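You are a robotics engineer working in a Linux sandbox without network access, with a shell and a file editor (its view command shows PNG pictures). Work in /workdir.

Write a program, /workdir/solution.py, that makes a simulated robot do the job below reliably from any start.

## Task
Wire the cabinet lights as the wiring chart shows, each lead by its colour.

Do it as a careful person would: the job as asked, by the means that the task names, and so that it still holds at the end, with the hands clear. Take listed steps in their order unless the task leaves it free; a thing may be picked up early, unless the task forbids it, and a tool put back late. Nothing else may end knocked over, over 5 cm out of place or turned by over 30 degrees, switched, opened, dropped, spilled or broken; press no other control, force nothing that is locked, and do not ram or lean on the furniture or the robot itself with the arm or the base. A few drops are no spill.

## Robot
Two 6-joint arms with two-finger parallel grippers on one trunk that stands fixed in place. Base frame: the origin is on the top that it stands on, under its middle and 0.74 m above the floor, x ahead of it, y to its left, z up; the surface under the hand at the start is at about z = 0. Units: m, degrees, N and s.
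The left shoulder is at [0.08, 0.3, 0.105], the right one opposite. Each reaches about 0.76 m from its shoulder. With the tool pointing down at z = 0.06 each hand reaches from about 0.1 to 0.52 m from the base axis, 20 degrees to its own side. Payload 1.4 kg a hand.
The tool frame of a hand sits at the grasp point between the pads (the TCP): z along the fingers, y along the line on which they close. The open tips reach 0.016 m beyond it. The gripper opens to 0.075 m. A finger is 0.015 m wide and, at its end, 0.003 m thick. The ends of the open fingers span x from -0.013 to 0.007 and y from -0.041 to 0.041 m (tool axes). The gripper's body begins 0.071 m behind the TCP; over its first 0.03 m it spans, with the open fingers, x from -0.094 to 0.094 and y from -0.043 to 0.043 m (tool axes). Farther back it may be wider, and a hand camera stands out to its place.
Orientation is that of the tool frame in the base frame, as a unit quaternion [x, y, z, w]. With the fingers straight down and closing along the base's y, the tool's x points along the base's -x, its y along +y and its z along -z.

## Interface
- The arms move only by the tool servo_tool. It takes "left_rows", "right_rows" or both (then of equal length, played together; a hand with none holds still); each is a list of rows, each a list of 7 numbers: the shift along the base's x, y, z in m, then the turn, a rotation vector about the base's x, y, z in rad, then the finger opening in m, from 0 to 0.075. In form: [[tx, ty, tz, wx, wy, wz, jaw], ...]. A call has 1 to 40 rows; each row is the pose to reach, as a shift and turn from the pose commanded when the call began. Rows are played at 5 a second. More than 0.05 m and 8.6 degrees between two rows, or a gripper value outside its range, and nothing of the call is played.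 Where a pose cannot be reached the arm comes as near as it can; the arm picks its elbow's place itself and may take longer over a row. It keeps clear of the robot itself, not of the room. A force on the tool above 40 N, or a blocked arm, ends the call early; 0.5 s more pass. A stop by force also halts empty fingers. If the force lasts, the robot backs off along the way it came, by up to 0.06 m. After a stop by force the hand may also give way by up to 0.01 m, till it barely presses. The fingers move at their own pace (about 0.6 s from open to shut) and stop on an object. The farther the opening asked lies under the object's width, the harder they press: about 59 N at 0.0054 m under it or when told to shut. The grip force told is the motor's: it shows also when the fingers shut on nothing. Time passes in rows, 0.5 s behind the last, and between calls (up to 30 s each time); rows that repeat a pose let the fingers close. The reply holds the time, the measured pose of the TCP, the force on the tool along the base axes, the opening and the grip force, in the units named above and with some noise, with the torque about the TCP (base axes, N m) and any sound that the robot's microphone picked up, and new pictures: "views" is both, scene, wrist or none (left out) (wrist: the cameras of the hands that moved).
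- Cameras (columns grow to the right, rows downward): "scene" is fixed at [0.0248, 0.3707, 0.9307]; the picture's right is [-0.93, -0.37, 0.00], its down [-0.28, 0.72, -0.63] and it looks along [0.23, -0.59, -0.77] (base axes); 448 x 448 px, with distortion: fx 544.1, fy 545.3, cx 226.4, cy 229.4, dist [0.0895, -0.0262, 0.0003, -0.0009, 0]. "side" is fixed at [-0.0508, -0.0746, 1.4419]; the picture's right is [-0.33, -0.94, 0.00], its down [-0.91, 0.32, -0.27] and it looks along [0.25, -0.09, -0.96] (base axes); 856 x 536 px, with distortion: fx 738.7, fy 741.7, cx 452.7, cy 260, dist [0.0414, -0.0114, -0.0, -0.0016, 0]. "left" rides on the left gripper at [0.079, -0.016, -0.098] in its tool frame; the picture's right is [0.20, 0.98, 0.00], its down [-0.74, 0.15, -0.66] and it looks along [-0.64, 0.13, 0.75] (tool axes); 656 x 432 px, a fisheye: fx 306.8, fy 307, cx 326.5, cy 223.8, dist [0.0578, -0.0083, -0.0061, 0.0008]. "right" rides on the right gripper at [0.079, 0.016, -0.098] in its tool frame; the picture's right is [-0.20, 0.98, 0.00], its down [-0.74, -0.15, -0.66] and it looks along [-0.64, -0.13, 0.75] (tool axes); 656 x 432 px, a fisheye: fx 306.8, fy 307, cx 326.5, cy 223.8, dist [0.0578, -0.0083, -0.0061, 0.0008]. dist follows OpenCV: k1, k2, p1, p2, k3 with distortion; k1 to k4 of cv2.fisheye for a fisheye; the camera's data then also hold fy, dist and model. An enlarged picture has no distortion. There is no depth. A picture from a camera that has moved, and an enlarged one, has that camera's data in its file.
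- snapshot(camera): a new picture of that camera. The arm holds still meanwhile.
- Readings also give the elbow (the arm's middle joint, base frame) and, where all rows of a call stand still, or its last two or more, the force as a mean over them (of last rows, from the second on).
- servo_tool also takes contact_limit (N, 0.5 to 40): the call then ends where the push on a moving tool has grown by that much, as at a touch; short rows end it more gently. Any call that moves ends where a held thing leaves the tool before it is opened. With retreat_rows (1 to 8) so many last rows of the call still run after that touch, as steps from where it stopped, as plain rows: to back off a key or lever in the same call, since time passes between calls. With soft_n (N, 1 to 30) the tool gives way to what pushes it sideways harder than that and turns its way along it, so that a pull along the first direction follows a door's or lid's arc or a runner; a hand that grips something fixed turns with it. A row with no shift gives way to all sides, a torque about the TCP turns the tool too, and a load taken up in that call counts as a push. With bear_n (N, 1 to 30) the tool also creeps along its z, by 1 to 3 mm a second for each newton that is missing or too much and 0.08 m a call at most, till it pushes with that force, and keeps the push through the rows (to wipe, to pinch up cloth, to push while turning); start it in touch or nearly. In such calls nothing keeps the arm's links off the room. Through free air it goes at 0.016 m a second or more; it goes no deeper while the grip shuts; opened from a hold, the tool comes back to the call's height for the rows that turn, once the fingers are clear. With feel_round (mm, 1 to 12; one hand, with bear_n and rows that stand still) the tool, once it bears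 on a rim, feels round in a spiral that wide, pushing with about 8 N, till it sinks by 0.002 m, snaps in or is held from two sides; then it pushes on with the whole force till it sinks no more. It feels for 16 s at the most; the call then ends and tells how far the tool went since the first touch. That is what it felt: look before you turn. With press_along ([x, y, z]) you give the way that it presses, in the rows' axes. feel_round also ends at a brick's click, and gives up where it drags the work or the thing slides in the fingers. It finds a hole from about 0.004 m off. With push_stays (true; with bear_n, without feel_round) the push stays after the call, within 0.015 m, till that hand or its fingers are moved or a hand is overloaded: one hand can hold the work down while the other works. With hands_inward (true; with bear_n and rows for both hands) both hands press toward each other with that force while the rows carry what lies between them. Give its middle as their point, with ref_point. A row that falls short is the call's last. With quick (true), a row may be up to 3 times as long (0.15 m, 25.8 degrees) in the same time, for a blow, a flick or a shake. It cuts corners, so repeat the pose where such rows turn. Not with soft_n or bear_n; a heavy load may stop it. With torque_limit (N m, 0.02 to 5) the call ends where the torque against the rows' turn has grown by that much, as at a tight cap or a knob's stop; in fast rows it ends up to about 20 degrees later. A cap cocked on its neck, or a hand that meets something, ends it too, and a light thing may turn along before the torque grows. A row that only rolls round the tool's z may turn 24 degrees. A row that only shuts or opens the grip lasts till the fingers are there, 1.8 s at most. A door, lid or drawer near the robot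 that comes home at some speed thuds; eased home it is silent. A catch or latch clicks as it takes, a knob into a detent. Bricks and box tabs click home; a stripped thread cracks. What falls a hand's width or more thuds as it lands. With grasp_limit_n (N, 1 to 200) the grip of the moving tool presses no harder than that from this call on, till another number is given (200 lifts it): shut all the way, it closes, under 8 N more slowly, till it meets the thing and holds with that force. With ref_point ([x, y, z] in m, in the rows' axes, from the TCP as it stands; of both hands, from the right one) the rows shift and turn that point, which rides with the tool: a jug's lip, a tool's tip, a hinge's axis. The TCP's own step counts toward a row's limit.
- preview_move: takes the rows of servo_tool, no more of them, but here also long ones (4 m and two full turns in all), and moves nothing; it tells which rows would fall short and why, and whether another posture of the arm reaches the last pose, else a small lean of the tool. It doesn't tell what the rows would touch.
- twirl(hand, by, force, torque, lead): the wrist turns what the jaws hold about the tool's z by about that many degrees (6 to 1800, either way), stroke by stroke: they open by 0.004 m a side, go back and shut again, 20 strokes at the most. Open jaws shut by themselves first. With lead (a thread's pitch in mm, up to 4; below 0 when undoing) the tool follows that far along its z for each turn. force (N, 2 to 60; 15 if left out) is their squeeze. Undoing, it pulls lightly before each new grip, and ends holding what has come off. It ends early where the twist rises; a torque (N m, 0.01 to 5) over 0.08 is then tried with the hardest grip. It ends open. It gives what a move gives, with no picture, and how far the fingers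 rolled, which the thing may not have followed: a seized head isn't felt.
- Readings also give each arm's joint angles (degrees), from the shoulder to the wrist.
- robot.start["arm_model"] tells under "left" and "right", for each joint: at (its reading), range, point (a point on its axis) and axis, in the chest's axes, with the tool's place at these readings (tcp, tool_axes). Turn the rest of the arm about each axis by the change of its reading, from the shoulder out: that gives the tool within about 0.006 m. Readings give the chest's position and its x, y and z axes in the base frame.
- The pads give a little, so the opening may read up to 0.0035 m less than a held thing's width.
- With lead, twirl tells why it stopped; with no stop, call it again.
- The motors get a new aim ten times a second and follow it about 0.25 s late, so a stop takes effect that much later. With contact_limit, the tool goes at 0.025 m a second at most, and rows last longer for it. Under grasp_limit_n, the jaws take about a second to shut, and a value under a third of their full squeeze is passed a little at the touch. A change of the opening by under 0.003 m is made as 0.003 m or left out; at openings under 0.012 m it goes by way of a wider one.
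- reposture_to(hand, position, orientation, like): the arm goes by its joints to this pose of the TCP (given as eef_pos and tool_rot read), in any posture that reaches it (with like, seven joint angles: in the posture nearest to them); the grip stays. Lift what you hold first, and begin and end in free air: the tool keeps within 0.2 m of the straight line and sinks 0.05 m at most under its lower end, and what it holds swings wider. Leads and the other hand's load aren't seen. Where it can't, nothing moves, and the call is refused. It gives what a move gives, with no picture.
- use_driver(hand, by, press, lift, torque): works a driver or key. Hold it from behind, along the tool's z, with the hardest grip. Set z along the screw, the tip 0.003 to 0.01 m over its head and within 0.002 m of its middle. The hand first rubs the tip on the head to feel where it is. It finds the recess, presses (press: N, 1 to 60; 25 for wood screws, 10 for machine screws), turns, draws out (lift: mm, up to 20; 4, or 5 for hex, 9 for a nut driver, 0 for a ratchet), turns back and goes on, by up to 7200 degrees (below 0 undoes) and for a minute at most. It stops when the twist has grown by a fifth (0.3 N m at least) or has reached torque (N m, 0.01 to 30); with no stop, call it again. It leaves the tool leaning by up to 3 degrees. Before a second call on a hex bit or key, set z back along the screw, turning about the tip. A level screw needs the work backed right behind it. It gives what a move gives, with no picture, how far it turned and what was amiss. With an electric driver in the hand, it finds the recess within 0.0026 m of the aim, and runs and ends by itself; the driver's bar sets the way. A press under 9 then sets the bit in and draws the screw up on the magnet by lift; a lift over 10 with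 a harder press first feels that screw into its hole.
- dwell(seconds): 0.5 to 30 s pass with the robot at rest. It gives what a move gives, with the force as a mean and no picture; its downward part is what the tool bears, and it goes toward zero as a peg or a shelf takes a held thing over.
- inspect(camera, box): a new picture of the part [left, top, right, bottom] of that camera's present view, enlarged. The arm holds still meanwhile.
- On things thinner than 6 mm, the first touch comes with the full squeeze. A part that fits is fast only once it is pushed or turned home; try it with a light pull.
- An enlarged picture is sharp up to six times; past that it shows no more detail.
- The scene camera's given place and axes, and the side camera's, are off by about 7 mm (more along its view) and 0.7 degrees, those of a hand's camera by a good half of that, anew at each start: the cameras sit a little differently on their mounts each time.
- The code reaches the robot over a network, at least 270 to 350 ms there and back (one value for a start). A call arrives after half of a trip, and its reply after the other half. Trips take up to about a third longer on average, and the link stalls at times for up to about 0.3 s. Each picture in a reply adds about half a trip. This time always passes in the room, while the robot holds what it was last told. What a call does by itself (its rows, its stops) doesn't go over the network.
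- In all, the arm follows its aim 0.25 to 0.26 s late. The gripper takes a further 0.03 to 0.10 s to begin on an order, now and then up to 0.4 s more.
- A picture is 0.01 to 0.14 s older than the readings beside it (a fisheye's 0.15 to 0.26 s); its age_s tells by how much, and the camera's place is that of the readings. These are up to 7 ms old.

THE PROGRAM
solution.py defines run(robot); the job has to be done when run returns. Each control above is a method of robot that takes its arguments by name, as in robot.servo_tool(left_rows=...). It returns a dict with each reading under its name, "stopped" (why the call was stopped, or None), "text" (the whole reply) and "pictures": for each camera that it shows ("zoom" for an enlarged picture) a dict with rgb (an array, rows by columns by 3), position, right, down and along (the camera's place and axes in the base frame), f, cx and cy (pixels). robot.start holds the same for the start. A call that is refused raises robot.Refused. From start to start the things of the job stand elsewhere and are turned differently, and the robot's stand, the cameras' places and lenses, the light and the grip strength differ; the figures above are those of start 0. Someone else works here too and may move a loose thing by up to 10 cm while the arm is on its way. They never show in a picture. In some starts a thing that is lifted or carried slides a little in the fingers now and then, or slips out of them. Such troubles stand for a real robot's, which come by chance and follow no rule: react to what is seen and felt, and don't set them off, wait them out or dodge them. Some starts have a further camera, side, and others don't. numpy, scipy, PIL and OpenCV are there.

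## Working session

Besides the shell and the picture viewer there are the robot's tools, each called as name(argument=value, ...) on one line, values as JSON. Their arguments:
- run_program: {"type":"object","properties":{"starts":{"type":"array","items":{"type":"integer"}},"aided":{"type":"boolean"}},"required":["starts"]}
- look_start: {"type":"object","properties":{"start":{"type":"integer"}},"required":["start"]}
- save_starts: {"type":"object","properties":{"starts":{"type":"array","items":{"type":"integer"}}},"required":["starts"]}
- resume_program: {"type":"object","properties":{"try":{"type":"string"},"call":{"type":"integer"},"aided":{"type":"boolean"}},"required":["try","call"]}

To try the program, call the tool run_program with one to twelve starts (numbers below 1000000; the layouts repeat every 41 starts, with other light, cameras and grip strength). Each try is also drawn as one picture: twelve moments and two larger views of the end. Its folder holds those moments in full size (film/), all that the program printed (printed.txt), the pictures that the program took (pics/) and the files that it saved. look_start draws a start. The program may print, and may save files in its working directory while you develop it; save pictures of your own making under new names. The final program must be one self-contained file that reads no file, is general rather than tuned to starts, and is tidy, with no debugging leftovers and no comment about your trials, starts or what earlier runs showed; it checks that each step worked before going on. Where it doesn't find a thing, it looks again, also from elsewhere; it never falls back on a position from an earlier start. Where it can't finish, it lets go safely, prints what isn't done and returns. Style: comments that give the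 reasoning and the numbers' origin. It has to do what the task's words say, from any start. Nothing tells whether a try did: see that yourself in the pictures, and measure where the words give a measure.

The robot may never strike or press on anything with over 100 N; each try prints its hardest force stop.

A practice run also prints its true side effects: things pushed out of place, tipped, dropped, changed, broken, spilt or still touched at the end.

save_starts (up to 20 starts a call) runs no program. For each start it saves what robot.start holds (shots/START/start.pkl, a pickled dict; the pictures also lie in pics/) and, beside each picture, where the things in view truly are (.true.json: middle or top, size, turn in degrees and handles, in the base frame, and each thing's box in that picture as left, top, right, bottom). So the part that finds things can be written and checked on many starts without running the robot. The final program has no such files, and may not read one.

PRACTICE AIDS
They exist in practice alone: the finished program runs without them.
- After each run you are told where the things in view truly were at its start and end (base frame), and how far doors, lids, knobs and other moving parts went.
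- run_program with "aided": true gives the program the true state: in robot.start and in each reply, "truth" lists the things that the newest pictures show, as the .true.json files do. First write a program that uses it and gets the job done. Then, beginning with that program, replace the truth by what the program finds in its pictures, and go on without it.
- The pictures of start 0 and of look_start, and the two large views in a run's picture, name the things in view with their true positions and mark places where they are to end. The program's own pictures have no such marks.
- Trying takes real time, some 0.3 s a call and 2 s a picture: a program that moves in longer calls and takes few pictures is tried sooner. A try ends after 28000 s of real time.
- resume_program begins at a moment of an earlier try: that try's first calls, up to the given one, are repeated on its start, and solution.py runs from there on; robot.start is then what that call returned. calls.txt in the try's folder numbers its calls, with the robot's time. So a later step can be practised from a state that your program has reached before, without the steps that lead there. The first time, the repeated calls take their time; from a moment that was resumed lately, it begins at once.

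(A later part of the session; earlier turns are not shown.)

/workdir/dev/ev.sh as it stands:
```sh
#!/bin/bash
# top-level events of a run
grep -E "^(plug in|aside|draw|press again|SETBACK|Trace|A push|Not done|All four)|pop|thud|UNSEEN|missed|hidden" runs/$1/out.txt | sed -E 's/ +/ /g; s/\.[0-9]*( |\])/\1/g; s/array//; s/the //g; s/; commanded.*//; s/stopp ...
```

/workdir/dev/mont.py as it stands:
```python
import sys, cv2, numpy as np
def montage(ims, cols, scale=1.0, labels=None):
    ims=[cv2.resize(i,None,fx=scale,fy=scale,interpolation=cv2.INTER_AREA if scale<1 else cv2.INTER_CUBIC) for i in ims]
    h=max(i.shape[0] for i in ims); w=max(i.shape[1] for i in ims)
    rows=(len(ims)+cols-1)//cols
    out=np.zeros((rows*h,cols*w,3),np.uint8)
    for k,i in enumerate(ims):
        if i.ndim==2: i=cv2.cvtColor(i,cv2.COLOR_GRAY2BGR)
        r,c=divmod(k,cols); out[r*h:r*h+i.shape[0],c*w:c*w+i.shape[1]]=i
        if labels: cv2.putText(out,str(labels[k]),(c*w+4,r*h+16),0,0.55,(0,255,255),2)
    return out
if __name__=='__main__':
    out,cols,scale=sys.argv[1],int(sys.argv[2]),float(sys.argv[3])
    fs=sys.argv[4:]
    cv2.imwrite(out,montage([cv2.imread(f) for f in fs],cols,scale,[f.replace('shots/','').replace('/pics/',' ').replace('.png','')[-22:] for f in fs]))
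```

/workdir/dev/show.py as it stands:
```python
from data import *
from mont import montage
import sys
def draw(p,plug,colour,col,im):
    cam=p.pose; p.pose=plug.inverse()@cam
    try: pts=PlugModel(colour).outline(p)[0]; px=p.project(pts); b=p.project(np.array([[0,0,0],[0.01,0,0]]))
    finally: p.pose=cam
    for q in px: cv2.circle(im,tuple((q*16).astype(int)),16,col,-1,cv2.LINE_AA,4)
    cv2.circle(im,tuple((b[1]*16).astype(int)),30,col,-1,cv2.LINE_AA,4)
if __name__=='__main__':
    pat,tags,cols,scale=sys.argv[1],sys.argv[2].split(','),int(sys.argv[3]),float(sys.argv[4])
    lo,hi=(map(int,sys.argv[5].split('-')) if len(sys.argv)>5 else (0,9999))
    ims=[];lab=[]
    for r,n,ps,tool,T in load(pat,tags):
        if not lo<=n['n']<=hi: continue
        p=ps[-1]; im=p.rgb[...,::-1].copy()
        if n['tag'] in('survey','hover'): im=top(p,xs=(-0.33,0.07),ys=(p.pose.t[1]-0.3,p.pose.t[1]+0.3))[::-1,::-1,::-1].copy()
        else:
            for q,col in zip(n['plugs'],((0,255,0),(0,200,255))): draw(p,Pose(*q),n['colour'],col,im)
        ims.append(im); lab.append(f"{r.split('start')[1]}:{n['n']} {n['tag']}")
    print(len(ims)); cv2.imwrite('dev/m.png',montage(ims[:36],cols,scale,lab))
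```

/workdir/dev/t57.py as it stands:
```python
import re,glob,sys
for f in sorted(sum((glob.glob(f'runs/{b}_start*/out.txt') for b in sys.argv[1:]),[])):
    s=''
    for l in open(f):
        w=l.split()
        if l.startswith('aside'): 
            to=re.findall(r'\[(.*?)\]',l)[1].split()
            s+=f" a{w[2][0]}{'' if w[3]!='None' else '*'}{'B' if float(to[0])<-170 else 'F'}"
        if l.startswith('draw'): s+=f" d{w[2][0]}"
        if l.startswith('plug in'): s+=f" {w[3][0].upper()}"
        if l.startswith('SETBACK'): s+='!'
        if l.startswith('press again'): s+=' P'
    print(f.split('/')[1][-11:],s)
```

run_program(starts=[22,20,29,30,31,32,33,35,36], aided=true)

```text
start 22: the program ran to its end; ended at 819 s after 517 calls; force stops 0; side effects: none; picture: runs/029_start22/film.png
truly, at the start (base frame, m): grey lead middle [0.253, 0.143, 0.002]; grey plug middle [0.336, 0.219, 0.006], turned -74.0 degrees; grey plug middle [0.364, 0.123, 0.006], turned -74.0 degrees; black lead middle [0.223, 0.323, 0.002]; black plug middle [0.331, 0.356, 0.006], turned -99.0 degrees; black plug middle [0.315, 0.258, 0.006], turned -99.0 degrees; white lead middle [0.25, -0.313, 0.002]; white plug middle [0.348, -0.257, 0.006], turned -87.0 degrees; white plug middle [0.354, -0.357, 0.006], turned -87.0 degrees; red lead middle [0.232, -0.032, 0.002]; red plug middle [0.34, 0.001, 0.006], turned -99.0 degrees; red plug middle [0.323, -0.097, 0.006], turned -99.0 degrees; pine offcut middle [0.665, -0.44, 0.01], turned -87.0 degrees; pine offcut middle [0.66, 0.48, 0.01], turned -92.0 degrees; wiring chart middle [0.675, 0.04, 0.133], turned -88.0 degrees
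truly, at the end (base frame, m): grey lead middle [0.327, 0.341, 0.015]; grey plug middle [0.427, 0.395, 0.03], turned -90.0 degrees; grey plug middle [0.427, 0.285, 0.03], turned -90.0 degrees; black lead middle [0.327, 0.149, 0.014]; black plug middle [0.427, 0.205, 0.031], turned -88.0 degrees; black plug middle [0.427, 0.106, 0.03], turned -89.0 degrees; white lead middle [0.326, 0.009, 0.016]; white plug middle [0.426, 0.054, 0.03], turned -90.0 degrees; white plug middle [0.426, -0.04, 0.031], turned -91.0 degrees; red lead middle [0.328, -0.248, 0.015]; red plug middle [0.426, -0.18, 0.031], turned -90.0 degrees; red plug middle [0.425, -0.315, 0.03], turned -90.0 degrees; pine offcut middle [0.665, -0.44, 0.01], turned -87.0 degrees; pine offcut middle [0.66, 0.48, 0.01], turned -92.0 degrees
done 8 calls 517 setbacks 0
real 1727 cpu 69 MB 399

start 20: the program ran to its end; ended at 648 s after 391 calls; force stops 0; side effects: none; picture: runs/029_start20/film.png
truly, at the start (base frame, m): grey lead middle [0.27, 0.036, 0.002]; grey plug middle [0.339, 0.126, 0.006], turned -64.0 degrees; grey plug middle [0.383, 0.036, 0.006], turned -64.0 degrees; black lead middle [0.248, 0.308, 0.002]; black plug middle [0.361, 0.307, 0.006], turned -117.0 degrees; black plug middle [0.316, 0.218, 0.006], turned -117.0 degrees; white lead middle [0.172, -0.167, 0.002]; white plug middle [0.269, -0.11, 0.006], turned -86.0 degrees; white plug middle [0.276, -0.21, 0.006], turned -86.0 degrees; red lead middle [0.175, -0.052, 0.003]; red plug middle [0.246, 0.036, 0.007], turned -65.0 degrees; red plug middle [0.288, -0.055, 0.006], turned -65.0 degrees; pine offcut middle [0.665, -0.44, 0.01], turned -87.0 degrees; pine offcut middle [0.66, 0.48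, 0.01], turned -92.0 degrees; wiring chart middle [0.652, 0.03, 0.133], turned -93.0 degrees
truly, at the end (base frame, m): grey lead middle [0.327, 0.341, 0.015]; grey plug middle [0.427, 0.395, 0.03], turned -90.0 degrees; grey plug middle [0.427, 0.285, 0.03], turned -90.0 degrees; black lead middle [0.327, 0.153, 0.014]; black plug middle [0.427, 0.205, 0.03], turned -90.0 degrees; black plug middle [0.427, 0.106, 0.03], turned -89.0 degrees; white lead middle [0.327, 0.006, 0.015]; white plug middle [0.427, 0.054, 0.03], turned -89.0 degrees; white plug middle [0.426, -0.041, 0.031], turned -89.0 degrees; red lead middle [0.329, -0.246, 0.014]; red plug middle [0.427, -0.18, 0.03], turned -91.0 degrees; red plug middle [0.427, -0.315, 0.03], turned -90.0 degrees; pine offcut middle [0.665, -0.44, 0.01], turned -87.0 degrees; pine offcut middle [0.66, 0.48, 0.01], turned -92.0 degrees
done 8 calls 391 setbacks 0
real 1512 cpu 47 MB 319

start 29: the program ran to its end; ended at 662 s after 420 calls; force stops 0; side effects: none; picture: runs/029_start29/film.png
truly, at the start (base frame, m): grey lead middle [0.244, 0.11, 0.002]; grey plug middle [0.351, 0.146, 0.006], turned -98.0 degrees; grey plug middle [0.337, 0.047, 0.006], turned -98.0 degrees; black lead middle [0.275, 0.341, 0.002]; black plug middle [0.38, 0.382, 0.006], turned -95.0 degrees; black plug middle [0.372, 0.283, 0.006], turned -95.0 degrees; white lead middle [0.29, -0.214, 0.002]; white plug middle [0.401, -0.196, 0.006], turned -107.0 degrees; white plug middle [0.372, -0.291, 0.006], turned -107.0 degrees; red lead middle [0.208, -0.008, 0.002]; red plug middle [0.32, 0.001, 0.006], turned -112.0 degrees; red plug middle [0.283, -0.092, 0.006], turned -112.0 degrees;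 pine offcut middle [0.665, -0.44, 0.01], turned -87.0 degrees; pine offcut middle [0.66, 0.48, 0.01], turned -92.0 degrees; wiring chart middle [0.676, 0.014, 0.133], turned -91.0 degrees
truly, at the end (base frame, m): grey lead middle [0.327, 0.34, 0.014]; grey plug middle [0.427, 0.395, 0.03], turned -90.0 degrees; grey plug middle [0.427, 0.285, 0.03], turned -89.0 degrees; black lead middle [0.327, 0.152, 0.015]; black plug middle [0.427, 0.205, 0.031], turned -89.0 degrees; black plug middle [0.427, 0.106, 0.03], turned -89.0 degrees; white lead middle [0.327, 0.009, 0.015]; white plug middle [0.427, 0.054, 0.03], turned -91.0 degrees; white plug middle [0.427, -0.04, 0.03], turned -90.0 degrees; red lead middle [0.329, -0.249, 0.015]; red plug middle [0.427, -0.18, 0.03], turned -91.0 degrees; red plug middle [0.427, -0.315, 0.03], turned -89.0 degrees; pine offcut middle [0.665, -0.44, 0.01], turned -87.0 degrees; pine offcut middle [0.66, 0.48, 0.01], turned -92.0 degrees
done 8 calls 420 setbacks 0
real 1542 cpu 53 MB 349

start 30: the program ran to its end; ended at 802 s after 481 calls; force stops 0; side effects: none; picture: runs/029_start30/film.png
truly, at the start (base frame, m): grey lead middle [0.252, -0.309, 0.002]; grey plug middle [0.343, -0.243, 0.006], turned -80.0 degrees; grey plug middle [0.359, -0.341, 0.006], turned -80.0 degrees; black lead middle [0.296, 0.072, 0.002]; black plug middle [0.408, 0.063, 0.006], turned -121.0 degrees; black plug middle [0.357, -0.023, 0.006], turned -121.0 degrees; white lead middle [0.222, -0.66, 0.002]; white plug middle [0.3, -0.579, 0.006], turned -70.0 degrees; white plug middle [0.334, -0.672, 0.006], turned -70.0 degrees; red lead middle [0.295, -0.417, 0.002]; red plug middle [0.407, -0.429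, 0.006], turned -123.0 degrees; red plug middle [0.353, -0.513, 0.006], turned -123.0 degrees; wiring chart middle [0.659, -0.325, 0.133], turned -85.0 degrees; pine offcut middle [0.66, 0.13, 0.01], turned -92.0 degrees
truly, at the end (base frame, m): grey lead middle [0.327, -0.01, 0.015]; grey plug middle [0.427, 0.045, 0.03], turned -91.0 degrees; grey plug middle [0.426, -0.065, 0.031], turned -88.0 degrees; black lead middle [0.327, -0.194, 0.016]; black plug middle [0.427, -0.145, 0.03], turned -91.0 degrees; black plug middle [0.427, -0.244, 0.031], turned -90.0 degrees; white lead middle [0.327, -0.345, 0.015]; white plug middle [0.427, -0.296, 0.03], turned -90.0 degrees; white plug middle [0.427, -0.39, 0.03], turned -89.0 degrees; red lead middle [0.329, -0.6, 0.015]; red plug middle [0.427, -0.53, 0.03], turned -89.0 degrees; red plug middle [0.427, -0.665, 0.03], turned -90.0 degrees; wiring chart middle [0.659, -0.325, 0.133], turned -85.0 degrees
done 8 calls 481 setbacks 1
real 1705 cpu 67 MB 351

start 31: the program ran to its end; ended at 739 s after 447 calls; force stops 0; side effects: none; picture: runs/029_start31/film.png
truly, at the start (base frame, m): grey lead middle [0.24, 0.126, 0.002]; grey plug middle [0.346, 0.165, 0.006], turned -96.0 degrees; grey plug middle [0.335, 0.065, 0.006], turned -96.0 degrees; black lead middle [0.302, 0.345, 0.002]; black plug middle [0.391, 0.414, 0.006], turned -79.0 degrees; black plug middle [0.411, 0.316, 0.006], turned -79.0 degrees; white lead middle [0.251, -0.298, 0.002]; white plug middle [0.35, -0.244, 0.006], turned -88.0 degrees; white plug middle [0.354, -0.344, 0.006], turned -88.0 degrees; red lead middle [0.283, -0.085, 0.002]; red plug middle [0.351, 0.005, 0.006], turned -63.0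 degrees; red plug middle [0.396, -0.084, 0.006], turned -63.0 degrees; pine offcut middle [0.665, -0.44, 0.01], turned -87.0 degrees; pine offcut middle [0.66, 0.48, 0.01], turned -92.0 degrees; wiring chart middle [0.651, 0.011, 0.133], turned -89.0 degrees
truly, at the end (base frame, m): grey lead middle [0.327, 0.341, 0.014]; grey plug middle [0.427, 0.395, 0.03], turned -90.0 degrees; grey plug middle [0.427, 0.285, 0.03], turned -89.0 degrees; black lead middle [0.327, 0.151, 0.014]; black plug middle [0.427, 0.205, 0.03], turned -90.0 degrees; black plug middle [0.427, 0.106, 0.03], turned -89.0 degrees; white lead middle [0.327, 0.009, 0.014]; white plug middle [0.426, 0.054, 0.029], turned -90.0 degrees; white plug middle [0.427, -0.04, 0.03], turned -90.0 degrees; red lead middle [0.329, -0.25, 0.015]; red plug middle [0.427, -0.18, 0.03], turned -90.0 degrees; red plug middle [0.427, -0.315, 0.03], turned -89.0 degrees; pine offcut middle [0.665, -0.44, 0.01], turned -87.0 degrees; pine offcut middle [0.66, 0.48, 0.01], turned -92.0 degrees
done 8 calls 447 setbacks 0
real 1654 cpu 63 MB 364

start 32: the program ran to its end; ended at 636 s after 397 calls; force stops 0; side effects: none; picture: runs/029_start32/film.png
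truly, at the start (base frame, m): grey lead middle [0.243, -0.119, 0.002]; grey plug middle [0.354, -0.104, 0.006], turned -108.0 degrees; grey plug middle [0.323, -0.198, 0.006], turned -108.0 degrees; black lead middle [0.28, 0.03, 0.002]; black plug middle [0.392, 0.041, 0.006], turned -111.0 degrees; black plug middle [0.357, -0.053, 0.006], turned -111.0 degrees; white lead middle [0.248, -0.551, 0.002]; white plug middle [0.333, -0.477, 0.006], turned -75.0 degrees; white plug middle [0.358, -0.574, 0.006], turned -75.0 degrees; red lead middle [0.259, -0.429, 0.002]; red plug middle [0.326, -0.338, 0.006], turned -62.0 degrees; red plug middle [0.372, -0.427, 0.006], turned -62.0 degrees; wiring chart middle [0.648, -0.267, 0.133], turned -92.0 degrees; pine offcut middle [0.66, 0.18, 0.01], turned -92.0 degrees
truly, at the end (base frame, m): grey lead middle [0.327, 0.041, 0.015]; grey plug middle [0.427, 0.095, 0.03], turned -89.0 degrees; grey plug middle [0.427, -0.015, 0.03], turned -90.0 degrees; black lead middle [0.327, -0.144, 0.016]; black plug middle [0.427, -0.095, 0.03], turned -91.0 degrees; black plug middle [0.427, -0.194, 0.031], turned -91.0 degrees; white lead middle [0.327, -0.292, 0.015]; white plug middle [0.427, -0.246, 0.03], turned -90.0 degrees; white plug middle [0.427, -0.34, 0.031], turned -90.0 degrees; red lead middle [0.329, -0.55, 0.015]; red plug middle [0.427, -0.48, 0.03], turned -90.0 degrees; red plug middle [0.427, -0.615, 0.03], turned -90.0 degrees; wiring chart middle [0.648, -0.267, 0.133], turned -92.0 degrees; pine offcut middle [0.66, 0.18, 0.01], turned -92.0 degrees
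done 8 calls 397 setbacks 0
real 1427 cpu 51 MB 311

start 33: the program ran to its end; ended at 1074 s after 587 calls; force stops 1, the hardest at 40 N; side effects: none; picture: runs/029_start33/film.png
truly, at the start (base frame, m): grey lead middle [0.23, 0.081, 0.004]; grey plug middle [0.329, 0.127, 0.007], turned -89.0 degrees; grey plug middle [0.333, 0.038, 0.006], turned -89.0 degrees; black lead middle [0.302, 0.303, 0.002]; black plug middle [0.363, 0.397, 0.006], turned -59.0 degrees; black plug middle [0.414, 0.311, 0.006], turned -59.0 degrees; white lead middle [0.277, -0.215, 0.002]; white plug middle [0.389, -0.225, 0.006], turned -121.0 degrees; white plug middle [0.338, -0.31, 0.006], turned -121.0 degrees; red lead middle [0.272, 0.08, 0.003]; red plug middle [0.384, 0.084, 0.006], turned -115.0 degrees; red plug middle [0.343, -0.009, 0.006], turned -115.0 degrees; pine offcut middle [0.665, -0.44, 0.01], turned -87.0 degrees; pine offcut middle [0.66, 0.48, 0.01], turned -92.0 degrees; wiring chart middle [0.667, 0.013, 0.133], turned -92.0 degrees
truly, at the end (base frame, m): grey lead middle [0.278, 0.296, 0.011]; grey plug middle [0.427, 0.395, 0.03], turned -89.0 degrees; grey plug middle [0.215, 0.165, 0.007], turned -108.0 degrees; black lead middle [0.143, 0.195, 0.003]; black plug middle [0.183, 0.333, 0.006], turned -28.0 degrees; black plug middle [0.259, 0.161, 0.006], turned -70.0 degrees; white lead middle [0.327, 0.009, 0.015]; white plug middle [0.427, 0.054, 0.03], turned -91.0 degrees; white plug middle [0.427, -0.04, 0.03], turned -90.0 degrees; red lead middle [0.175, 0.153, 0.005]; red plug middle [0.071, 0.036, 0.006], turned 138.0 degrees; red plug middle [0.231, 0.176, 0.007], turned -94.0 degrees; pine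 offcut middle [0.665, -0.44, 0.01], turned -87.0 degrees; pine offcut middle [0.66, 0.48, 0.01], turned -92.0 degrees
done 3 calls 587 setbacks 8
real 2616 cpu 120 MB 385

start 35: the program ran to its end; ended at 602 s after 388 calls; force stops 0; side effects: none; picture: runs/029_start35/film.png
truly, at the start (base frame, m): grey lead middle [0.269, 0.157, 0.002]; grey plug middle [0.377, 0.188, 0.006], turned -101.0 degrees; grey plug middle [0.359, 0.09, 0.006], turned -101.0 degrees; black lead middle [0.222, 0.302, 0.002]; black plug middle [0.324, 0.349, 0.006], turned -91.0 degrees; black plug middle [0.322, 0.25, 0.006], turned -91.0 degrees; white lead middle [0.255, -0.23, 0.002]; white plug middle [0.367, -0.23, 0.006], turned -116.0 degrees; white plug middle [0.324, -0.319, 0.006], turned -116.0 degrees; red lead middle [0.232, -0.107, 0.002]; red plug middle [0.32, -0.038, 0.006], turned -79.0 degrees; red plug middle [0.34, -0.136, 0.006], turned -79.0 degrees; pine offcut middle [0.665, -0.44, 0.01], turned -87.0 degrees; pine offcut middle [0.66, 0.48, 0.01], turned -92.0 degrees; wiring chart middle [0.677, 0.015, 0.133], turned -89.0 degrees
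truly, at the end (base frame, m): grey lead middle [0.327, 0.34, 0.015]; grey plug middle [0.427, 0.395, 0.03], turned -90.0 degrees; grey plug middle [0.427, 0.285, 0.03], turned -89.0 degrees; black lead middle [0.327, 0.153, 0.015]; black plug middle [0.427, 0.205, 0.03], turned -89.0 degrees; black plug middle [0.427, 0.106, 0.03], turned -89.0 degrees; white lead middle [0.327, 0.009, 0.015]; white plug middle [0.427, 0.054, 0.03], turned -91.0 degrees; white plug middle [0.427, -0.04, 0.03], turned -90.0 degrees; red lead middle [0.329, -0.248, 0.015]; red plug middle [0.427, -0.18, 0.03], turned -91.0 degrees; red plug middle [0.427, -0.315, 0.03], turned -90.0 degrees; pine offcut middle [0.665, -0.44, 0.01], turned -87.0 degrees; pine offcut middle [0.66, 0.48, 0.01], turned -92.0 degrees
done 8 calls 388 setbacks 0
real 1364 cpu 47 MB 349

start 36: the program ran to its end; ended at 705 s after 431 calls; force stops 0; side effects: none; picture: runs/029_start36/film.png
truly, at the start (base frame, m): grey lead middle [0.308, 0.091, 0.002]; grey plug middle [0.399, 0.158, 0.006], turned -80.0 degrees; grey plug middle [0.416, 0.06, 0.006], turned -80.0 degrees; black lead middle [0.284, 0.251, 0.002]; black plug middle [0.37, 0.324, 0.006], turned -76.0 degrees; black plug middle [0.394, 0.227, 0.006], turned -76.0 degrees; white lead middle [0.291, -0.238, 0.002]; white plug middle [0.376, -0.164, 0.006], turned -75.0 degrees; white plug middle [0.401, -0.261, 0.006], turned -75.0 degrees; red lead middle [0.184, 0.029, 0.002]; red plug middle [0.296, 0.023, 0.006], turned -120.0 degrees; red plug middle [0.247, -0.064, 0.006], turned -120.0 degrees; pine offcut middle [0.665, -0.44, 0.01], turned -87.0 degrees; pine offcut middle [0.66, 0.48, 0.01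], turned -92.0 degrees; wiring chart middle [0.649, 0.043, 0.133], turned -90.0 degrees
truly, at the end (base frame, m): grey lead middle [0.328, 0.34, 0.015]; grey plug middle [0.427, 0.395, 0.03], turned -90.0 degrees; grey plug middle [0.427, 0.285, 0.03], turned -89.0 degrees; black lead middle [0.327, 0.152, 0.015]; black plug middle [0.427, 0.205, 0.031], turned -89.0 degrees; black plug middle [0.427, 0.106, 0.03], turned -89.0 degrees; white lead middle [0.328, 0.006, 0.016]; white plug middle [0.427, 0.054, 0.03], turned -90.0 degrees; white plug middle [0.427, -0.04, 0.031], turned -91.0 degrees; red lead middle [0.329, -0.248, 0.014]; red plug middle [0.427, -0.18, 0.03], turned -91.0 degrees; red plug middle [0.427, -0.315, 0.03], turned -90.0 degrees; pine offcut middle [0.665, -0.44, 0.01], turned -87.0 degrees; pine offcut middle [0.66, 0.48, 0.01], turned -92.0 degrees
done 8 calls 431 setbacks 0
real 1598 cpu 57 MB 362
```

```bash
cd /workdir; python dev/t57.py 029; python dev/t55.py 029 | grep -v "  sd"; python dev/t53.py 029 | sed '/^$/q' | cut -c1-210; for r in runs/029*; do echo $r $(grep -c "heard: snap" $r/out.txt) $(grep -c "pop" $r/out.txt) $(tail -1 $r/out.txt); done; bash dev/ev.sh 029_start33 150;  bash dev/ev.sh 029_start22 150
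```

```text
029_start20  awB R R abB G G W W B B
029_start22  abF abB G G arB W P W B ab*F B R R
029_start29  abF abB G G arB W W B B R R
029_start30  agB W W abF abB G dg G B B! db B R R
029_start31  abF abB abF G G arB arF W W B B R R
029_start32  abB G G arF W W B B R R
029_start33  abF abB dg ag*F ag*F G dg dg db ag*F arB ag*F! ag*F! ag*F! ag*F! ag*F! ag*F! W W ag*F! dr dr db db dr ag*F!
029_start35  abB G G arF W W B B R R
029_start36  agF arB W W abB G G B B R R
ok4 44  force rise x z Tx tilt fx fz ty
[[  5.     0.     4.22   0.64  -1.89  89.23  -5.46  -0.3    0.03]
 [ 11.     0.     7.27   0.96   0.    89.05  -9.72  -0.18   0.05]
 [ 19.     0.    11.11   1.4    2.09  88.91 -16.36   0.11   0.07]
 [ 24.     0.    16.23   1.68   6.68  88.91 -20.34  -0.62   0.02]]
ok3 20  force rise x z Tx tilt fx fz ty
[[  5.     0.     5.21   0.48  -2.8   89.2   -5.5    0.14   0.04]
 [ 11.     0.     9.63   0.62   0.    89.05 -11.22   1.19   0.04]
 [ 19.     0.    17.43   1.12   5.9   89.35 -17.06   1.65   0.06]]
deep 1  force rise x z Tx tilt fx fz ty
[[  5.     0.     7.     3.3   -3.    88.    -1.3    0.6    0.14]
 [ 11.     0.    12.6    2.3    0.    85.   -15.6   -3.4    0.08]
 [ 19.     0.    17.1    2.4    2.    85.   -20.3    0.9    0.14]
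 [ 24.     0.    18.5    2.     2.    84.   -19.1    7.7    0.23]
 [ 28.     0.    21.2    2.3    3.    85.   -23.4    6.4    0.14]
 [ 24.    -3.    20.6    0.6    3.    84.   -30.5    6.2   -0.19]
 [ 28.    -5.    21.7    1.2    3.    85.   -23.6   12.2    0.02]
 [ 24.     3.    20.5    1.8    3.    84.   -31.3   -0.9   -0.35]
 [ 28.     5.    22.1    3.1    3.    84.   -31.9   -3.4   -0.38]]
ok5 2  force rise x z Tx tilt fx fz ty
[[  5.     0.     3.9    0.65  -1.5   89.    -6.35   0.35   0.  ]
 [ 11.     0.     6.6    1.05   0.    88.5  -10.2   -1.4    0.04]
 [ 19.     0.     9.9    1.75   2.    88.5  -15.4   -0.35   0.04]
 [ 24.     0.    11.65   2.25   3.    87.5  -18.5   -2.45   0.12]
 [ 28.     0.    16.1    2.1    7.    88.5  -22.2    0.65   0.03]]
69 entered 67 ok 66
pushes till snap Counter({4: 44, 3: 20, 5: 2})
('DIMMER IN', 'left') 444334
('DIMMER IN', 'right') 44
('DIMMER OUT', 'left') 3
('DIMMER OUT', 'right') X344433-3
('DRIVER A', 'left') 4443445
('DRIVER A', 'right') 3
('DRIVER B', 'left') 444444
('DRIVER B', 'right') 43
('LONG BAR IN', 'left') 3
('LONG BAR IN', 'right') 44435333
('LONG BAR LINK', 'right') 44434444
('SHORT BAR IN', 'right') 444-34344
('SPOT IN', 'left') 44444434
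('SPOT IN', 'right') 3
029_start22 182 DIMMER OUT right 22.0 att 1 slide 2.8 pitch -1.2 load [8.4, 0.5, 1.2] False 9 ['-4 -8 2.5; -92 85', '-1 -9 2.5; -92 85'] [[21.2, -9.0, 2.3], [-0.0, -0.3, -1.4]]

runs/029_start20 8 0 All four leads are wired as the chart shows.
runs/029_start22 8 0 All four leads are wired as the chart shows.
runs/029_start29 8 0 All four leads are wired as the chart shows.
runs/029_start30 8 0 All four leads are wired as the chart shows.
runs/029_start31 8 0 All four leads are wired as the chart shows.
runs/029_start32 8 0 All four leads are wired as the chart shows.
runs/029_start33 3 0 Not done: DRIVER A, DRIVER B, DIMMER IN, LONG BAR LINK, SHORT BAR IN.
runs/029_start35 8 0 All four leads are wired as the chart shows.
runs/029_start36 8 0 All four leads are wired as the chart shows.
aside 37 black grey [-12 299] hold 2 0 left -0 to 0 [-37 225] -0 True
aside 54 black grey [-63 384] hold 2 0 left -0 to 0 [-187 284] -0 False
draw 71 grey [-92 107] crossed 11 hold 16 0 left to [-260 106] 0.0
aside 87 grey None [-176 108] hold 10 0 left -0 to 0 [-127 148] -0 False
aside 104 grey None [-130 156] hold 2 0 left -0 to 0 [-37 196] -0 False
plug in 123 grey [-39 199] SPOT IN left 22 0 False
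draw 160 grey [-133 79] crossed 10 hold 13 0 left to [-159 221] -25.0
draw 173 grey [-145 155] crossed 9 hold 12 0 left to [-209 321] 0.0
draw 192 black [-93 280] crossed 10 hold 15 0 left to [-190 157] 0.0
aside 205 grey None [-177 222] hold 10 0 left -0 to 0 [-97 282] -0 True
aside 218 red grey [-89 260] hold 2 0 left -0 to 0 [-196 252] 75 False
aside 245 grey None [-181 194 ] hold 8 0 left -0 to 0 [-97 174] -0 True
SETBACK 247 grey lead no longer lies there.
aside 260 grey None [-207 206] hold 2 0 left 180 to 11 [-106 173] -75 True
 missed 267 [20 10 -5] [ 3 -4 1] 18.475930287809597
SETBACK 268 left arm did not get there.
aside 294 grey None [-128 157] hold 8 0 left -0 to 0 [-37 257] -0 False
SETBACK 299 left arm was  8 (left hand): force on tool passed its limit at 40 N (readings are from after stop)
 missed 300 [-1 0 7 ] [0 0 0] 2.161018278497431
aside 322 grey None [-127 155] hold 8 0 left -0 to 0 [-37 255] -0 False
SETBACK 332 fingers did not shut on what they should.
aside 343 grey None [-120 207] hold 4 0 left -0 to 0 [-37 227] -0 True
 missed 346 [ 7 -1 -1] [-0 -1 0] 9.663332758422428
SETBACK 347 left arm did not get there.
aside 357 grey None [-122 203] hold 2 0 left -0 to 0 [-37 223] -0 True
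SETBACK 369 fingers did not shut on what they should.
 missed 371 [-7 2 2] [0 1 0] 2.5099800796022262
plug in 387 white [ -35 -252] DIMMER OUT right 22 0 False
plug in 423 white [-121 -235] LONG BAR IN right 22 0 False
aside 460 grey None [-124 198] hold 2 0 left -0 to 0 [-37 218] -0 True
 missed 463 [ 6 -1 -3] [-0 -1 0] 10.653637876331258
SETBACK 464 left arm did not get there.
draw 474 red [-171 129] crossed 7 hold 22 0 left to [-138 303] 0.0
draw 491 red [-153 189] crossed 6 hold 15 0 left to [-160 363] 25.0
draw 511 black [-88 366] crossed 11 hold 22 0 left to [-200 163] 0.0
draw 529 black [-157 263] crossed 11 hold 20 0 left to [-310 102] -25.0
draw 556 red [-190 245] crossed 10 hold 15 0 left to [-330 54] 0.0
aside 574 grey None [-207 149] hold 6 0 left -0 to 0 [-127 269] -0 True
SETBACK 583 fingers did not shut on what they should.
 missed 585 [-9 1 6] [-0 2 0] 2.039607805437114
Not done: DRIVER A, DRIVER B, DIMMER IN, LONG BAR LINK, SHORT BAR IN.
 UNSEEN 11 left 0 0.0
aside 39 black grey [-109 236 ] hold 2 0 left -0 to 0 [-37 225] -0 False
aside 56 black grey [-90 340] hold 2 0 left -0 to 0 [-187 364] -0 False
plug in 72 grey [-86 204] SPOT IN left 22 0 False
plug in 108 grey [-76 116] DRIVER A left 22 0 False
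aside 153 red white [-84 -21 ] hold 2 0 left -0 to 0 [-187 100] -0 False
plug in 171 white [ -74 -273] DIMMER OUT right 22 0 False
press again 236 DIMMER OUT 1 left
plug in 272 white [-123 -239] LONG BAR IN right 22 0 False
plug in 316 black [-55 230] DIMMER IN left 22 0 False
aside 355 black None [-188 349] hold 12 0 left -0 to 0 [-97 224] -0 False
plug in 371 black [-90 244 ] DRIVER B left 22 0 False
plug in 413 red [-108 -115] SHORT BAR IN right 22 0 False
plug in 460 red [-181 -61] LONG BAR LINK right 22 0 False
 UNSEEN 465 right 0 2.8
All four leads are wired as chart shows.
```

```bash
cd /workdir; sed -n '/^plug in 413/,$p' runs/029_start22/out.txt | grep -E "push|relax|check|text|plug in" | cut -c1-140;  python dev/t32.py 5 380 029_start33:0-300:survey,check:wide; grep -E "^(plugs|aside|plug in|draw|  costs|  crossed)" runs/029_start33/out.txt | cut -c1-190 | head -48
```

```text
plug in 413 red [-108.4 -115.9] SHORT BAR IN right 22.0 0.028 False
  push 433 5 0.0 [ 4.8 -0.1  0.8] [-0.1 -0.3 -0. ] T(-12 -8 0.5; -90 89)
  push 434 11 0.0 [7.7 0.2 1.2] [-0.1 -0.1  0.1] T(-10 -8 0.5; -90 89)
  push 436 19 0.0 [11.6 -0.   1.6] [ 0. -0. -0.] T(-8 -8 1.5; -90 89)
  text 437 heard: snap
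  push 437 24 0.0 [15.6 -0.1  1.6] [ 0.1 -0.1 -0.1] T(-5 -8 1.5; -90 89)
  relax 438 True [11.2  0.3  0.9] T(-5 -8 0.5; -90 90)
  check 445 SHORT BAR IN 0.89 [-0.2  0.9 -0.2] [-0.  -0.5  0.2] T(-4 -8 0.5; -90 90)
plug in 460 red [-181.7  -61.7] LONG BAR LINK right 22.0 0.028 False
  push 481 5 0.0 [ 5.8 -0.9  1.8] [-0.1 -0.6 -0.1] T(-10 -4 2.5; -90 89)
  push 482 11 0.0 [ 9.4 -3.4  1. ] [-0.7 -0.3 -0.6] T(-7 -6 1.5; -91 87)
  push 484 19 0.0 [13.8 -4.6  1. ] [-0.4 -0.4 -0.9] T(-5 -6 1.5; -91 87)
  text 485 heard: snap
  push 485 24 0.0 [18.4 -5.5  1.4] [-0.3 -0.3 -0.7] T(-1 -6 1.5; -90 87)
  relax 486 True [13.5  0.6  0.6] T(-1 -6 1.5; -90 87)
  check 493 LONG BAR LINK 0.8 [ 1.4  0.2 -0.4] [-0.   0.1 -0.4] T(-1 -6 1.5; -90 88)
  check 499 SPOT IN 0.54 [ 0.7 -0.1  0.3] [-0.   0.9  0. ] T(5 -6 0.5; -90 90)
  check 499 DRIVER A 0.78 [0.5 0.1 0.6] [0.  2.3 0.2] T(4 -6 0.5; -90 90)
  check 504 DRIVER B 0.73 [ 1.5  1.6 -0.2] [-0.  -0.9 -0.4] T(3 -6 1.5; -88 88)
  check 504 DIMMER IN 0.68 [ 1.6  0.8 -0.7] [-0.  -2.3  0.7] T(2 -6 0.5; -89 91)
  check 509 DIMMER OUT 0.61 [0.3 0.3 0.4] [-0.  -0.4  0.7] T(1 -6 0.5; -90 90)
  check 509 LONG BAR IN 0.74 [-0.1 -0.3  0.7] [0.  1.2 0. ] T(0 -6 1.5; -91 87)
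  check 516 LONG BAR LINK 0.82 [ 1.3  0.6 -0.5] [ 0.  -0.2 -1.6] T(-1 -6 1.5; -90 88)
  check 516 SHORT BAR IN 0.88 [-0.1  0.1 -0.5] [ 0.  -0.7  0.6] T(-3 -6 0.5; -90 90)
43
  costs [('black', 3, False, 16.0), ('grey', 2, True, 13.0), ('red', 2, True, 14.2), ('white', 3, False, 14.8)]
plugs 32 grey [(0.96, -88.0, 20.0, 3), (0.96, -91.0, 105.0, 0)]
aside 37 black grey [-12.1 299.1] hold 2 0.028 left -0.0 to 0 [-37.  225.5] -0.0 True
  costs [('black', 3, False, 15.0), ('grey', 1, True, 9.5), ('red', 2, False, 12.0), ('white', 3, False, 12.8)]
plugs 49 grey [(0.97, -88.0, 19.0, 3), (0.93, -93.0, 108.0, 3)]
aside 54 black grey [-63.6 384.5] hold 2 0.028 left -0.0 to 0 [-187.   284.4] -0.0 False
  costs [('black', 3, False, 16.0), ('grey', 0, True, 8.5), ('red', 2, True, 14.2), ('white', 3, False, 14.8)]
plugs 67 grey [(0.97, -88.0, 19.0, 3), (0.93, -93.0, 108.0, 3)]
  crossed grey [(9, 'red'), (10, 'red'), (11, 'red'), (12, 'red'), (13, 'red')] 20 False
draw 71 grey [-92.6 107.7] crossed 11 hold 16 0.028 left to [-260.4  106.6] 0.0
  costs [('black', 1, False, 12.0), ('grey', 0, True, 9.2), ('red', 2, True, 14.2), ('white', 3, False, 14.8)]
plugs 83 grey [(0.96, -125.0, 28.0, 6), (0.79, -176.0, 108.0, 0)]
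  crossed grey [(9, 'red'), (10, 'red')] 12 False
aside 87 grey None [-176.  108.] hold 10 0.028 left -0.0 to 0 [-127.  148.] -0.0 False
  costs [('black', 3, False, 13.0), ('grey', 0, False, 7.0), ('red', 2, False, 12.0), ('white', 3, False, 11.8)]
plugs 100 grey [(0.96, -121.0, 27.0, -6), (0.88, -130.0, 157.0, 3)]
  crossed grey [(9, 'red'), (10, 'black'), (10, 'red'), (11, 'black'), (11, 'red')] 14 False
aside 104 grey None [-130.   156.7] hold 2 0.021 left -0.0 to 0 [-37.  196.7] -0.0 False
  costs [('black', 3, True, 18.2), ('grey', 0, True, 9.2), ('red', 2, True, 14.2), ('white', 3, False, 14.8)]
plugs 120 grey [(0.96, -117.0, 18.0, -21), (0.91, -40.0, 199.0, 3)]
plug in 123 grey [-39.7 199.4] SPOT IN left 22.0 0.028 False
  costs [('black', 2, True, 15.2), ('grey', 0, True, 3.5), ('red', 2, False, 12.0), ('white', 3, False, 12.8)]
plugs 156 grey [(0.84, -133.0, 79.0, -69)]
  crossed grey [(9, 'red'), (10, 'red'), (16, 'red'), (18, 'black'), (18, 'red')] 19 False
draw 160 grey [-133.   79.] crossed 10 hold 13 0.028 left to [-159.3  221.6] -25.0
  costs [('black', 3, True, 16.2), ('grey', 0, True, 4.2), ('red', 2, False, 12.0), ('white', 0, False, 8.8)]
plugs 172 grey [(0.87, -146.0, 155.0, -75)]
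  crossed grey [(8, 'red'), (9, 'red'), (15, 'red'), (17, 'red')] 18 False
draw 173 grey [-145.6  155.4] crossed 9 hold 12 0.028 left to [-209.8  321.1] 0.0
  costs [('black', 2, True, 16.2), ('grey', 0, True, 4.9), ('red', 2, True, 14.2), ('white', 0, False, 8.8)]
plugs 185 grey [(0.83, -178.0, 255.0, -66)]
  crossed black [(9, 'red'), (10, 'red')] 48 False
draw 192 black [-93.4 280.7] crossed 10 hold 15 0.028 left to [-190.2  157.4] 0.0
  costs [('black', 1, True, 14.9), ('grey', 0, True, 4.9), ('red', 2, True, 14.2), ('white', 0, False, 8.8)]
plugs 204 grey [(0.81, -178.0, 223.0, -57)]
  crossed grey [(8, 'red')] 12 False
aside 205 grey None [-177.5  222.7] hold 10 0.028 left -0.0 to 0 [-97.  282.7] -0.0 True
  costs [('black', 0, True, 12.9), ('grey', 0, False, 3.9), ('red', 2, True, 14.2), ('white', 0, False, 8.8)]
plugs 217 grey [(0.93, -101.0, 286.0, 9)]
aside 218 red grey [-89.4 260.6] hold 2 0.021 left -0.0 to 0 [-196.6  252.6] 75.0 False
  costs [('black', 0, True, 12.9), ('grey', 0, True, 6.1), ('red', 2, True, 14.2), ('white', 0, False, 8.8)]
plugs 240 grey [(0.71, -182.0, 194.0, -24)]
  crossed grey [(0, 'black'), (0, 'red'), (1, 'black'), (6, 'red'), (7, 'red'), (12, 'red'), (13, 'red')] 14 False
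aside 245 grey None [-181.8  194. ] hold 8 0.028 left -0.0 to 0 [-97. 174.] -0.0 True
  costs [('black', 0, True, 12.9), ('grey', 0, True, 6.1), ('red', 2, True, 14.2), ('white', 0, False, 8.8)]
plugs 256 grey [(0.7, -208.0, 206.0, 165)]
  crossed grey [(4, 'red'), (5, 'red'), (6, 'red'), (7, 'black'), (7, 'red')] 8 False
aside 260 grey None [-207.6  206.4] hold 2 0.021 left 180.0 to 11 [-106.6  173.8] -75.0 True
```

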